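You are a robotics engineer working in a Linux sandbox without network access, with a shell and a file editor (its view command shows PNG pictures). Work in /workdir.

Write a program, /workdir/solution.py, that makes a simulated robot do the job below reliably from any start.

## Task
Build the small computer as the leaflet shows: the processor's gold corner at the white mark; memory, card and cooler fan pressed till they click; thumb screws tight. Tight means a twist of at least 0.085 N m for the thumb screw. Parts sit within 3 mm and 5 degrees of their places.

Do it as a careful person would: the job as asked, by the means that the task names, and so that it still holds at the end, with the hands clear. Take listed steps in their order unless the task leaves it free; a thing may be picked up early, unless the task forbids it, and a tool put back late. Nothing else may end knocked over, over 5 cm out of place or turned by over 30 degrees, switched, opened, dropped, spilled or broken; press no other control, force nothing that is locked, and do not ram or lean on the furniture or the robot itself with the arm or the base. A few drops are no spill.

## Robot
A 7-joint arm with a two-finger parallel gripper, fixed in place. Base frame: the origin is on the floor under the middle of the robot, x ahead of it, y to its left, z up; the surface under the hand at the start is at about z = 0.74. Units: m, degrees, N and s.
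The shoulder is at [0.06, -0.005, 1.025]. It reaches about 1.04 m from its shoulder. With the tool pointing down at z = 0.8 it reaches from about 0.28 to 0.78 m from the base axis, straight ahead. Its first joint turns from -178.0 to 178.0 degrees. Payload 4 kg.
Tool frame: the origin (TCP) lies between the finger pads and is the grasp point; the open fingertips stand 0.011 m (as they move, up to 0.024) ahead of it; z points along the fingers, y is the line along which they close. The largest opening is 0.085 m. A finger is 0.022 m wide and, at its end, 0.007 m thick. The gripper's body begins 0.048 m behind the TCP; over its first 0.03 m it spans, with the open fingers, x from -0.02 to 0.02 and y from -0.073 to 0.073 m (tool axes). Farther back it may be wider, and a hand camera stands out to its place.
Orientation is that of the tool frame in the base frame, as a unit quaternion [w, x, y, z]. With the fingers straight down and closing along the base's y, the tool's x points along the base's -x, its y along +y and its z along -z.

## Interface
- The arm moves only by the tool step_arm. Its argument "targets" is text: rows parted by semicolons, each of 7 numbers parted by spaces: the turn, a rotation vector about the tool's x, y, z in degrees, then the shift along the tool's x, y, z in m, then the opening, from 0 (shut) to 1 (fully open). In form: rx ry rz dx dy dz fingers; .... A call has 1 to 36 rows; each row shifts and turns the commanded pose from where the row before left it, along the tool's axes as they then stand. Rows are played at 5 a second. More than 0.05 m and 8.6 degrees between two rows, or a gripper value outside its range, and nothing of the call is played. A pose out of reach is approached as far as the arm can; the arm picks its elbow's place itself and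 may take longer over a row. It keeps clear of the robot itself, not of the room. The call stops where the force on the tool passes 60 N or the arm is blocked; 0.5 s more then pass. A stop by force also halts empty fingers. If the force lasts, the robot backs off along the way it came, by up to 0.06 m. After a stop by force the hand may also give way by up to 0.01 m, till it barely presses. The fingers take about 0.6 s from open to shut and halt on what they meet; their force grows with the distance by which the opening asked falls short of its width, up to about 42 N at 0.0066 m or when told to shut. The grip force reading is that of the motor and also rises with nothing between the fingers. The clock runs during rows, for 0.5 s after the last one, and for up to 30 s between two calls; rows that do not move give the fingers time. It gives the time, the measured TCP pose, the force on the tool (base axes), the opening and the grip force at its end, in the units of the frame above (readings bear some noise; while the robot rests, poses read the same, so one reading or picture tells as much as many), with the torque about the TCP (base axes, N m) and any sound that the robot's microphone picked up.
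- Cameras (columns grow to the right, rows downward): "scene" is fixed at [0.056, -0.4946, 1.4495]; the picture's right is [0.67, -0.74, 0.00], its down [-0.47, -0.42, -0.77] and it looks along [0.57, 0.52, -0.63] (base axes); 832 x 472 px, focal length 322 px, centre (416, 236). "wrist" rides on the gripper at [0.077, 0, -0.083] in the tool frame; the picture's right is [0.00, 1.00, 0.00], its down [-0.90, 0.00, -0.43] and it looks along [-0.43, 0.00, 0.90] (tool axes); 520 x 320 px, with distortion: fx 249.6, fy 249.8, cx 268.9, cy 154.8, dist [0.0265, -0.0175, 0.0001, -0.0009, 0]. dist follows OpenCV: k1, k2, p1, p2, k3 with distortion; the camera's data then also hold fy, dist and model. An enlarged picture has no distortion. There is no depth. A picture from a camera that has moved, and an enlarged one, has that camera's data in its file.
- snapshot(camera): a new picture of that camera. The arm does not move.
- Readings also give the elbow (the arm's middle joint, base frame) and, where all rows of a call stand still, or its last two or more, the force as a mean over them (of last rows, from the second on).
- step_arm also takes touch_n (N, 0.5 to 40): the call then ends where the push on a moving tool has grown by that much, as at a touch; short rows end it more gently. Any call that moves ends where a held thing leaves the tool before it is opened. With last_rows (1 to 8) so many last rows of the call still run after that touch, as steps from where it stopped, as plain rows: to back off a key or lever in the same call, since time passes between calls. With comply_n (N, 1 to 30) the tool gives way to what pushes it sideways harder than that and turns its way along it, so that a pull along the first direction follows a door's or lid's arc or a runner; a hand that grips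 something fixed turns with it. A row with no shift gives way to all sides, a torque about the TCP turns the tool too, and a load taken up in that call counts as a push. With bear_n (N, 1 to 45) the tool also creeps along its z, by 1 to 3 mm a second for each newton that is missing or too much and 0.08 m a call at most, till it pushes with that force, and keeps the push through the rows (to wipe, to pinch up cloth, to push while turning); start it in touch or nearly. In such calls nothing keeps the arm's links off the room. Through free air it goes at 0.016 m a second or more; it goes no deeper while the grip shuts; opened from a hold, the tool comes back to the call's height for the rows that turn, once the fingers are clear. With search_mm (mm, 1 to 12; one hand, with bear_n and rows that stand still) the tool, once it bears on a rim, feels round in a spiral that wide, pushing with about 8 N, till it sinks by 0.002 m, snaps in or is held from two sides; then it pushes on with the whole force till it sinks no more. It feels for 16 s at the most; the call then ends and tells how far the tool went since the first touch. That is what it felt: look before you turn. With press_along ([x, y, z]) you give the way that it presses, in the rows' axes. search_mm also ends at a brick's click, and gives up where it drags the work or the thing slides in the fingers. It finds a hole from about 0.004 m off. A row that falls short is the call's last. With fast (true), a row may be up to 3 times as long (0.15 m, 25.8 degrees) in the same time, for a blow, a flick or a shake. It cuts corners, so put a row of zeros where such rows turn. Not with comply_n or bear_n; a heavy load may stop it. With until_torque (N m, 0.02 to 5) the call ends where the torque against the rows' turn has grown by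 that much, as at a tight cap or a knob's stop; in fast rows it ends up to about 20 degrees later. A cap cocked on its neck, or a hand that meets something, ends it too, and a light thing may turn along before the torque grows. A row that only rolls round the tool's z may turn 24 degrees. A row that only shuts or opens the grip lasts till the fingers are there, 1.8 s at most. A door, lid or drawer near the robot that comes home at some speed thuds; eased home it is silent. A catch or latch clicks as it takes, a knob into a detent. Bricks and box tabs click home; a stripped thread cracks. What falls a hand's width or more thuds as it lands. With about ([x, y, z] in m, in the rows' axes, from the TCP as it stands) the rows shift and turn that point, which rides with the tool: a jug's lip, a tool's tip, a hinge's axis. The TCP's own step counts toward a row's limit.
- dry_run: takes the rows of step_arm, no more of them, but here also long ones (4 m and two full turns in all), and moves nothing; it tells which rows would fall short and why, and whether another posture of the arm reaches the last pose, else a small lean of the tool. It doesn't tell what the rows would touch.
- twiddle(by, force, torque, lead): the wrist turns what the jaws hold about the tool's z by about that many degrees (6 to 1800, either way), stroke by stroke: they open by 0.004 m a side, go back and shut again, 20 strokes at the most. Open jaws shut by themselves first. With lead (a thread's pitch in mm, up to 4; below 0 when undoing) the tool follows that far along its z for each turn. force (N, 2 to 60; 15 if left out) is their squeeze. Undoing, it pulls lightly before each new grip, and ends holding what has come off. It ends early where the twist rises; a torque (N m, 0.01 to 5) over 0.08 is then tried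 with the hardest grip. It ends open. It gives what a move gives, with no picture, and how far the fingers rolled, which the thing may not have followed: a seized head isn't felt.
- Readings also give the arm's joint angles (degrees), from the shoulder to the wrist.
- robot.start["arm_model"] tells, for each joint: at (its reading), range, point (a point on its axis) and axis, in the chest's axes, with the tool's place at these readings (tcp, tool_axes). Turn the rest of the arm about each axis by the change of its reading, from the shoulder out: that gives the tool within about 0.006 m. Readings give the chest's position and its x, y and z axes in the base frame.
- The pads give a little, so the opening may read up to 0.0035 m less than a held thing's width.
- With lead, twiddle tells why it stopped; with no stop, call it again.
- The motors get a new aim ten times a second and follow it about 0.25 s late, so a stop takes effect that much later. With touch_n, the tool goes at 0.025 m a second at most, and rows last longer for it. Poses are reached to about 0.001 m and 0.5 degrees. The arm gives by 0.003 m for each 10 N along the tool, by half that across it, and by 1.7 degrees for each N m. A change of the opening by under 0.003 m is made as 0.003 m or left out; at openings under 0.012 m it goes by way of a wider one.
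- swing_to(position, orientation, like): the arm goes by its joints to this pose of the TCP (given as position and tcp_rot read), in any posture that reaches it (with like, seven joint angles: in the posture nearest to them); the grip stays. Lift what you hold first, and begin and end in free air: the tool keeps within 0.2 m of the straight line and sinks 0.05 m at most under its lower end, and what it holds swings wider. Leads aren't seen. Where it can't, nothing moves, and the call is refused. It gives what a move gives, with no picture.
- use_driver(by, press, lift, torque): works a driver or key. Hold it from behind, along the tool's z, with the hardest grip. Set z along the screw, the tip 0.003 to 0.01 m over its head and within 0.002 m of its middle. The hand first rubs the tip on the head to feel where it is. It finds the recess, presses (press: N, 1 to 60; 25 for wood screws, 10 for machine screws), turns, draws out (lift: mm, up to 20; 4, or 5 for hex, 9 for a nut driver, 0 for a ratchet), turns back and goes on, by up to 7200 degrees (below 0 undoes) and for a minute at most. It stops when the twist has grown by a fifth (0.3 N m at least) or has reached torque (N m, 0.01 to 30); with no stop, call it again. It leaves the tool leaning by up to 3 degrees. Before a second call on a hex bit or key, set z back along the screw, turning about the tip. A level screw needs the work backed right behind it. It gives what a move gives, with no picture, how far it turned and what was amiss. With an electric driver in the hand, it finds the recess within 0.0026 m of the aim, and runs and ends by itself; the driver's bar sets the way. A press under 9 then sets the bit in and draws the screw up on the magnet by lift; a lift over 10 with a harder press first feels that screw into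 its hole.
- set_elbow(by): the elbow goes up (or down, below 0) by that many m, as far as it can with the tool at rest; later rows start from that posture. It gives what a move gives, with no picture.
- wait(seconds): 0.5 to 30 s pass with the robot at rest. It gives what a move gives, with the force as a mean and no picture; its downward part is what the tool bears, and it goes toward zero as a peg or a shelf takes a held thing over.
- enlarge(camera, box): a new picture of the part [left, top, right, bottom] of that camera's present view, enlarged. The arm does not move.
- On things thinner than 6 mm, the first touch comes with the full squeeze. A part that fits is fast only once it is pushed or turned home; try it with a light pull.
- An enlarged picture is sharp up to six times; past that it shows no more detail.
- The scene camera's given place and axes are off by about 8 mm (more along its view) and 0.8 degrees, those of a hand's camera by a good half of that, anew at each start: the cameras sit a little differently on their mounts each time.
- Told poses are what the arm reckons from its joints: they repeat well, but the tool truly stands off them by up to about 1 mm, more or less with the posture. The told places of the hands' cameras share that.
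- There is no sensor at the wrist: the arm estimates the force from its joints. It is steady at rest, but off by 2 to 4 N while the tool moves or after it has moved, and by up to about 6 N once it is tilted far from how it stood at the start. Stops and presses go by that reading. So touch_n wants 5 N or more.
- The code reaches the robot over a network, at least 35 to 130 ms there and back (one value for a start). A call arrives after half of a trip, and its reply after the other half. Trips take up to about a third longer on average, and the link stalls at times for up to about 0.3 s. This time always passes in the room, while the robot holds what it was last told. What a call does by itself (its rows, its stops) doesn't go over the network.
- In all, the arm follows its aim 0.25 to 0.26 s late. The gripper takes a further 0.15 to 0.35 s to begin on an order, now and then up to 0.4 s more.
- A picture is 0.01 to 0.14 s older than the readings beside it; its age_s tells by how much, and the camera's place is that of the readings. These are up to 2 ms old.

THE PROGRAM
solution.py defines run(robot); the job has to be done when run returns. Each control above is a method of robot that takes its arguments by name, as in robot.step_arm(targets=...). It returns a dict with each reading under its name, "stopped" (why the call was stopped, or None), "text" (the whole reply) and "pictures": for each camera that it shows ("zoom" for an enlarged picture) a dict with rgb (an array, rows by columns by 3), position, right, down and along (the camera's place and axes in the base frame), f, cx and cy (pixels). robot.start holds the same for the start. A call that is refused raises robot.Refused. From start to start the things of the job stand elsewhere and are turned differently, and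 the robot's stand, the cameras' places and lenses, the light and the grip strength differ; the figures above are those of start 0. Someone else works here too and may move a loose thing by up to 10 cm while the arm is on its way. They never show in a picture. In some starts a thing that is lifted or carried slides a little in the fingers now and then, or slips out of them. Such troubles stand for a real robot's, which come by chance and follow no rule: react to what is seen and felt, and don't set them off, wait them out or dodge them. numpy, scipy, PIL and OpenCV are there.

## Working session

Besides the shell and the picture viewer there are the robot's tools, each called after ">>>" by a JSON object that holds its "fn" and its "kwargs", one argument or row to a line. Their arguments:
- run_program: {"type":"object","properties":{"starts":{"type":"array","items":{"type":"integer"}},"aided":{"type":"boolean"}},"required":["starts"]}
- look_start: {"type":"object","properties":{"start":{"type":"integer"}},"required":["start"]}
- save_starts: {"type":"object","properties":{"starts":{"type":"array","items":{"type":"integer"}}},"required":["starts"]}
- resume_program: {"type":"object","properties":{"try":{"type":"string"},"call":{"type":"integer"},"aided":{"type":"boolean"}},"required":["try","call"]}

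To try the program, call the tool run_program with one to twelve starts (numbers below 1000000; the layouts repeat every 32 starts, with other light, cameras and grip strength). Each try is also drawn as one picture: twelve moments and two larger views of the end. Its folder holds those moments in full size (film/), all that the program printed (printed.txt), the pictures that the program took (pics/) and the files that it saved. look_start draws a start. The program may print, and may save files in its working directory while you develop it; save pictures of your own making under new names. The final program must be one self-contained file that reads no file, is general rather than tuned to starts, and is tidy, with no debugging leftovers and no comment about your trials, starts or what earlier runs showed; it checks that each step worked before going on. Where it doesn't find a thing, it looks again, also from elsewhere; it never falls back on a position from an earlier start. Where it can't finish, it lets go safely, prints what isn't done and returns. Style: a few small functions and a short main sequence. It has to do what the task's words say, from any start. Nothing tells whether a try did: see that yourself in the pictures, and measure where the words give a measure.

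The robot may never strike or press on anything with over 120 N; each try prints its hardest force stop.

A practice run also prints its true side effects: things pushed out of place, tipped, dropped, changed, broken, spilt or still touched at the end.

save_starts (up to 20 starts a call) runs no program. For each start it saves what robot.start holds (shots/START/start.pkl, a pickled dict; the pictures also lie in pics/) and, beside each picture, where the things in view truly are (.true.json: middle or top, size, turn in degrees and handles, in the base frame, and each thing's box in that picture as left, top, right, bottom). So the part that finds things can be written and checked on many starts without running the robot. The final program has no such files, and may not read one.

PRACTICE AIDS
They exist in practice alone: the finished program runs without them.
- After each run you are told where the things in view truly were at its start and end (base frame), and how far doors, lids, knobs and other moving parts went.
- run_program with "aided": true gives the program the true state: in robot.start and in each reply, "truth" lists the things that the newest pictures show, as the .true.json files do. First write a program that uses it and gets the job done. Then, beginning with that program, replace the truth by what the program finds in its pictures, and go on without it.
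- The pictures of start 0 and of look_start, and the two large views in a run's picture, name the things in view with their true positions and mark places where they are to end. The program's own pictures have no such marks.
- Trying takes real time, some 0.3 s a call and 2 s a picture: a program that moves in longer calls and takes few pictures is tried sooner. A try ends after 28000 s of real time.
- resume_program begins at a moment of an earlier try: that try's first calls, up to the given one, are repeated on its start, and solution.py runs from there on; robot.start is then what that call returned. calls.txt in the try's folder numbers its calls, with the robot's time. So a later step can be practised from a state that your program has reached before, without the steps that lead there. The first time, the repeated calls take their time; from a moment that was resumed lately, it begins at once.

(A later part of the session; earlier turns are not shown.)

View /workdir/tmp/m.png

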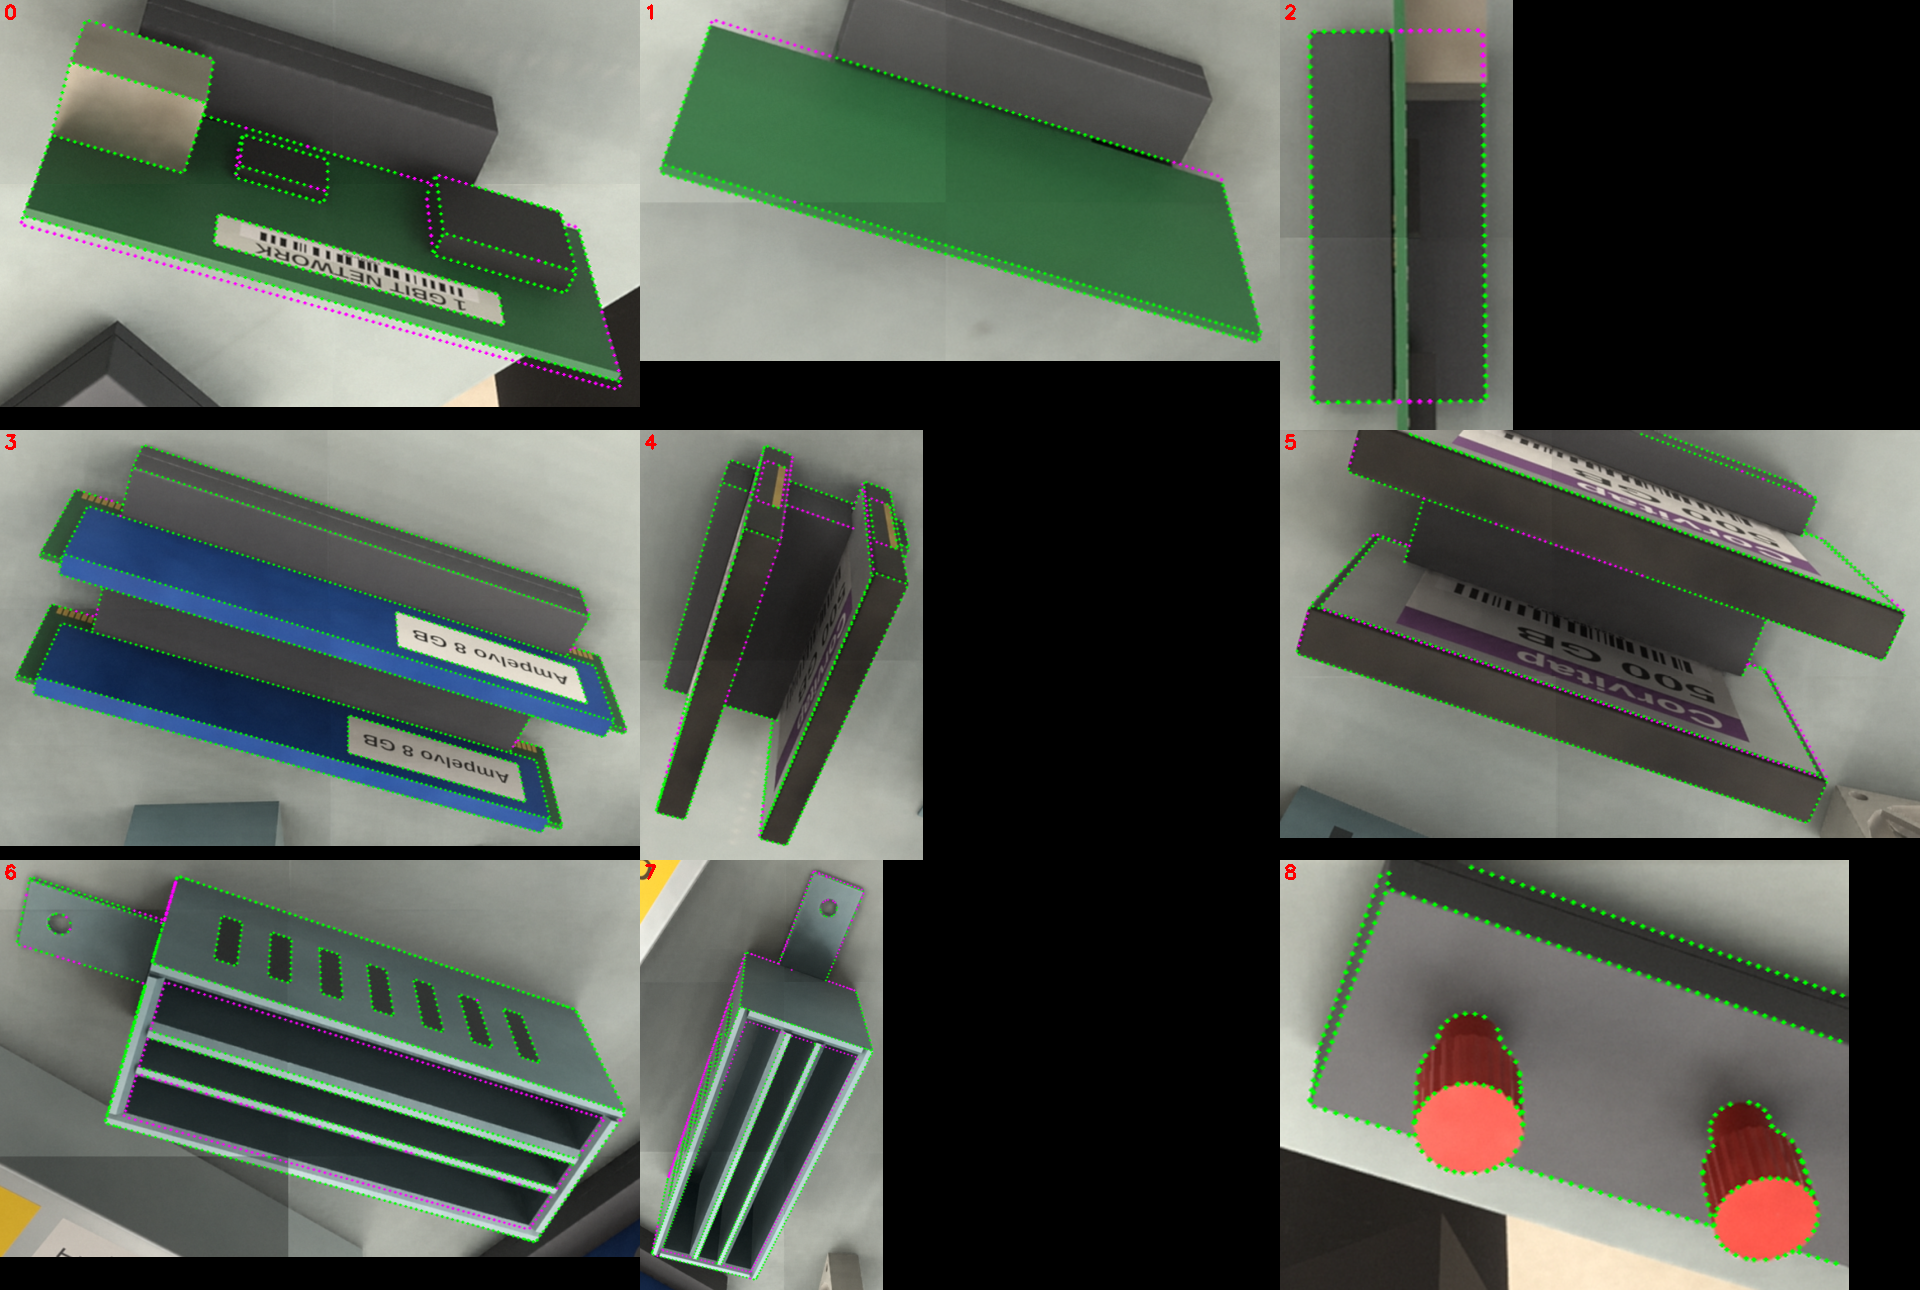

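```bash
cd /workdir && ls -la && ls dev src runs tmp shots | head -150
```

```text
total 44
drwxr-xr-x  9 agent agent 4096 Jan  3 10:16 .
drwxr-xr-x 22 root  root  4096 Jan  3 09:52 ..
drwxr-xr-x  3 agent agent 4096 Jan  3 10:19 dev
drwxr-xr-x  2 agent agent 4096 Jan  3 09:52 pics
drwxr-xr-x 10 agent agent 4096 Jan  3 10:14 runs
drwxr-xr-x 22 agent agent 4096 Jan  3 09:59 shots
-rw-r--r--  1 agent agent 1403 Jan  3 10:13 solution.py
drwxr-xr-x  2 agent agent 4096 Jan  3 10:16 src
drwxr-xr-x  3 agent agent 4096 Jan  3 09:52 start0
drwxr-xr-x  2 agent agent 4096 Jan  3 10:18 tmp
dev:
__pycache__
ba1.py
m1.py
m2.py
m3.py
m4.py
m5.py
m6.py
m7.py
mt.py
xl.py

runs:
002_start1
003_start8
004_start8
005_start8
006_start15
007_start15
008_start15
009_start15

shots:
0
1
10
11
12
13
14
15
16
17
18
19
2
3
4
5
6
7
8
9

src:
a_base.py
c_vision.py

tmp:
board.pkl
case.pkl
m.png
m2.png
mm.py
mont.py
v00.png
v01.png
v02.png
v03.png
v04.png
v05.png
v06.png
v07.png
v08.png
v09.png
v10.png
v11.png
v12.png
v13.png
v14.png
v15.png
v16.png
v17.png
v18.png
v19.png
v20.png
v21.png
v22.png
v23.png
v24.png
v25.png
v26.png
v27.png
v28.png
v29.png
v30.png
v31.png
v32.png
v33.png
v34.png
v35.png
v36.png
v37.png
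v38.png
v39.png
v40.png
v41.png
v42.png
v43.png
v44.png
v45.png
v46.png
v47.png
v48.png
v49.png
v50.png
v51.png
v52.png
v53.png
v54.png
v55.png
v56.png
v57.png
v58.png
v59.png
v60.png
v61.png
v62.png
v63.png
```

```bash
cd /workdir && cat src/a_base.py src/c_vision.py
```

```text
"""Builds the small computer in the order of its leaflet.

Every part is described by a few coloured prisms. Parts are found, and measured
on the table, in the hand and in their places, by fitting those prisms to
pictures of the hand camera. Lengths are in mm, angles in degrees, and a pose
is a 4 x 4 matrix.
"""
from collections import namedtuple

import cv2
import numpy as np
from scipy.spatial.transform import Rotation

TABLE_Z = 740.0
SHOULDER = np.array([60.0, 0.0, 1025.0])


# ---------------------------------------------------------------- geometry

def frame(x=0.0, y=0.0, z=0.0, rx=0.0, ry=0.0, rz=0.0):
    """The pose with this shift and this rotation vector."""
    pose = np.eye(4)
    pose[:3, :3] = Rotation.from_rotvec([rx, ry, rz], degrees=True).as_matrix()
    pose[:3, 3] = x, y, z
    return pose


def offsets(pose):
    """The six numbers from which frame() makes this pose."""
    return np.r_[pose[:3, 3], Rotation.from_matrix(pose[:3, :3]).as_rotvec(degrees=True)]


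inv = np.linalg.inv
norm = np.linalg.norm


def moved(pose, points):
    return np.asarray(points) @ pose[:3, :3].T + pose[:3, 3]


def wrapped(angle):
    return (angle + 180.0) % 360.0 - 180.0


def yaw_of(pose):
    return np.degrees(np.arctan2(pose[1, 0], pose[0, 0]))


def bearing(point):
    return np.degrees(np.arctan2(point[1] - SHOULDER[1], point[0] - SHOULDER[0]))


Solid = namedtuple("Solid", "normals limits starts ends colour")


def prism(corners, z0, z1, colour):
    """An upright solid on a convex, counter-clockwise outline."""
    corners = np.array(corners, float)
    sides = np.roll(corners, -1, 0) - corners
    out = np.c_[sides[:, 1], -sides[:, 0]] / norm(sides, axis=1)[:, None]
    low, high = (np.c_[corners, np.full(len(corners), z)] for z in (z0, z1))
    return Solid(normals=np.r_[np.c_[out, np.zeros(len(out))], [[0, 0, 1], [0, 0, -1]]],
                 limits=np.r_[(out * corners).sum(1), z1, -z0],
                 starts=np.r_[high, low, low],
                 ends=np.r_[np.roll(high, -1, 0), np.roll(low, -1, 0), high],
                 colour=np.array(colour, float))


def box(x0, x1, y0, y1, z0, z1, colour):
    (x0, x1), (y0, y1) = sorted((x0, x1)), sorted((y0, y1))
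    return prism([(x0, y0), (x1, y0), (x1, y1), (x0, y1)], z0, z1, colour)


def disc(x, y, radius, z0, z1, colour, sides=20):
    turn = np.arange(sides) * 2 * np.pi / sides
    return prism(np.c_[x + radius * np.cos(turn), y + radius * np.sin(turn)], z0, z1, colour)


# ---------------------------------------------------------------- measuring in pictures

class Picture:
    """An undistorted picture, with the camera's pose as the arm reckons it."""

    def __init__(self, data, mount, blockers=()):
        self.rgb = data["rgb"].astype(np.float32)
        self.focal, self.centre = data["f"], np.array([data["cx"], data["cy"]]) - 0.5
        axes = np.c_[data["right"], data["down"], data["along"]]
        self.told = np.eye(4)
        self.told[:3, :3] = Rotation.from_matrix(axes).as_matrix()
        self.told[:3, 3] = 1000 * np.array(data["position"])
        self.pose = self.told @ mount
        self.blockers = list(blockers)

    def pixels(self, points):
        """Where points, given in the camera's frame, appear."""
        return self.centre + self.focal * points[..., :2] / np.maximum(points[..., 2:], 1.0)

    def rays(self, pixels):
        return np.c_[(pixels - self.centre) / self.focal, np.ones(len(pixels))]

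    def inside(self, pixels, margin):
        return ((pixels > margin) & (pixels < np.array(self.rgb.shape[1::-1]) - 1 - margin)).all(-1)


def sampled(image, pixels):
    pixels = pixels.astype(np.float32)
    return cv2.remap(image, pixels[..., 0], pixels[..., 1], cv2.INTER_LINEAR, borderMode=cv2.BORDER_REPLICATE)


def trace(things, camera, rays):
    """Depth, shaded colour and normal of what each ray meets first among (solids, pose) pairs."""
    depth, colour, normal = np.full(len(rays), np.inf), np.tile(TABLE, (len(rays), 1)), np.zeros((len(rays), 3))
    for solids, pose in things:
        eye = inv(pose) @ camera
        along = rays @ eye[:3, :3].T
        for solid in solids:
            slope = along @ solid.normals.T + 1e-12
            reach = (solid.limits - solid.normals @ eye[:3, 3]) / slope
            entries = np.where(slope < 0, reach, -np.inf)
            entry = entries.max(1)
            hit = (entry > 0) & (entry < depth) & (entry < np.where(slope > 0, reach, np.inf).min(1))
            depth[hit] = entry[hit]
            normal[hit] = solid.normals[entries[hit].argmax(1)] @ pose[:3, :3].T
            colour[hit] = solid.colour * (0.7 + 0.3 * normal[hit, 2:])
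    return depth, colour, normal


Outline = namedtuple("Outline", "picture points across contrast")


def outline(picture, solids, pose, around=(), spacing=7.0):
    """Points on the edges that a part shows, with the direction and colour step across each."""
    view = inv(picture.pose) @ pose
    starts, ends = (np.concatenate([getattr(s, end) for s in solids]) for end in ("starts", "ends"))
    span = picture.pixels(moved(view, ends)) - picture.pixels(moved(view, starts))
    length = norm(span, axis=1) + 1e-6
    count = np.minimum(np.diff(np.floor(np.cumsum(np.r_[0, length]) / spacing)), 150).astype(int)
    edge = np.repeat(np.arange(len(count)), count)
    share = (np.arange(len(edge)) - np.repeat(np.cumsum(count) - count, count) + 0.5) / count[edge]
    points = starts[edge] + (ends - starts)[edge] * share[:, None]
    across = (span[:, ::-1] * [1, -1] / length[:, None])[edge]
    seen = moved(view, points)
    pixels = picture.pixels(seen)
    things = [(solids, pose), *around]
    keep = np.flatnonzero(picture.inside(pixels, 4))
    keep = keep[trace(things + picture.blockers, picture.pose, picture.rays(pixels[keep]))[0] > seen[keep, 2] - 0.2]
    (_, left, facing), (_, right, other) = (
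        trace(things, picture.pose, picture.rays(pixels[keep] + side * across[keep])) for side in (-1.2, 1.2))
    step = np.log(right / left)
    shows = (norm(step, axis=1) > 0.1) | (norm(facing - other, axis=1) > 0.7)
    contrast = (right - left) / (norm(right - left, axis=1)[:, None] + 1e-6) * (norm(step, axis=1) > 0.75)[:, None]
    return Outline(picture, points[keep][shows], across[keep][shows], contrast[shows])


def edge_strength(step, contrast):
    """How strong a colour step is; where the model foretells its sign, only that sign counts."""
    return np.where(contrast.any(-1), np.maximum((step * contrast).sum(-1), 0), norm(step, axis=-1))


def edge_scores(line, pixels, blur):
    """For each row of candidate pixels, the summed evidence that the outline lies there."""
    image = line.picture.rgb
    smooth = cv2.GaussianBlur(image, (0, 0), blur)
    ahead, behind = (sampled(smooth, pixels + side * blur * line.across) for side in (1, -1))
    strength = edge_strength(ahead - behind, line.contrast.astype(np.float32)) / ((ahead + behind).mean(-1) + 40)
    return (strength / (strength + 0.12)).sum(1)


def edge_gaps(line, pixels, reach):
    """How far across the outline the best edge near each point lies, and how much it counts."""
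    steps = np.arange(-np.ceil(2 * reach) - 1.5, np.ceil(2 * reach) + 2)
    smooth = cv2.GaussianBlur(line.picture.rgb, (0, 0), 0.7)
    path = pixels[:, None] + steps[:, None] * line.across[:, None]
    profile = np.mean([sampled(smooth, path + k * line.across[:, None, ::-1] * [1, -1]) for k in (-1.5, 0, 1.5)], 0)
    strength = edge_strength(np.diff(profile, axis=1), line.contrast[:, None])
    before, middle, after = strength[:, :-2], strength[:, 1:-1], strength[:, 2:]
    gaps = steps[1:-2] + 0.5 + 0.5 * (before - after) / np.minimum(before - 2 * middle + after, -1e-6)
    clear = middle / (profile[:, 1:-2].mean(-1) + 40)
    weight = (middle > before) * (middle >= after) * clear ** 2 / (clear ** 2 + 0.03 ** 2) * np.exp(-(gaps / reach) ** 2)
    best = (np.arange(len(pixels)), weight.argmax(1))
    return np.where(weight[best] > 0, gaps[best], 0), weight[best]


def rates(project, values):
    """The change of projected pixels for each of the values."""
    here = project(values)
    return np.stack([(project(values + 0.01 * unit) - here) / 0.01 for unit in np.eye(len(values))], -1)


def refine(lines, projections, spread, reaches=(3, 2, 1.5, 1.2, 1.2)):
    """Values, with the prior spread given, that bring the outlines onto edges; and the share that matches."""
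    values = np.zeros(len(spread))
    for reach in reaches:
        matrix = np.diag(1 / np.maximum(spread, 1e-4) ** 2)
        pull, weights = -matrix @ values, []
        for line, project in zip(lines, projections):
            gaps, weight = edge_gaps(line, project(values), reach)
            rate = np.einsum("nij,ni->nj", rates(project, values), line.across)
            matrix += rate.T @ (rate * weight[:, None])
            pull += rate.T @ (gaps * weight)
            weights.append(weight)
        values = values + np.linalg.solve(matrix, pull)
    return values, np.mean(np.concatenate(weights))


def search(lines, projections, spread):
    """The values within the spread that score best, by ever finer random sampling."""
    zero, random = np.zeros(len(spread)), np.random.default_rng(0)
    linear = [(project(zero), rates(project, zero)) for project in projections]
    swing = max(np.sqrt(((rate * spread) ** 2).sum((1, 2)).mean()) for _, rate in linear)
    best, scale = zero[None], 1.0
    while scale == 1.0 or scale * swing > 3:
        count = 1500 if scale == 1.0 else 500
        tries = np.r_[best, best[random.integers(len(best), size=count)]
                      + random.uniform(-1, 1, (count, len(spread))) * spread * scale]
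        tries = np.clip(tries, -1.3 * spread, 1.3 * spread)
        scores = 0
        for line, (pixels, rate) in zip(lines, linear):
            few = slice(None, None, 1 + len(pixels) // 300)
            thin = Outline(line.picture, *(part[few] for part in line[1:]))
            scores += few.step * edge_scores(thin, pixels[few] + np.einsum("nij,kj->kni", rate[few], tries),
                                             max(1.0, scale * swing / 10))
        best, scale = tries[np.argsort(-scores)[:12]], scale / 2.5
    return best[0]


def fit(pictures, solids, pose, spread, around=()):
    """The pose of a part near the given one, and the share of its edges that the pictures confirm.

    The spread tells how far off the pose may be along and about each of the part's own axes.
    """
    spread = np.array(spread, float)
    for stage in ("wide", "narrow", "fine"):
        lines = [line for line in (outline(p, solids, pose, around) for p in pictures) if len(line.points) > 8]
        if not lines:
            return pose, 0.0
        projections = [lambda values, line=line, view=inv(line.picture.pose) @ pose:
                       line.picture.pixels(moved(view @ frame(*values), line.points)) for line in lines]
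        if stage == "fine":
            values, match = refine(lines, projections, np.minimum(spread, 1.0))
        else:
            values = search(lines, projections, spread if stage == "wide" else spread / 5)
        pose = pose @ frame(*values)
    return pose, match
```

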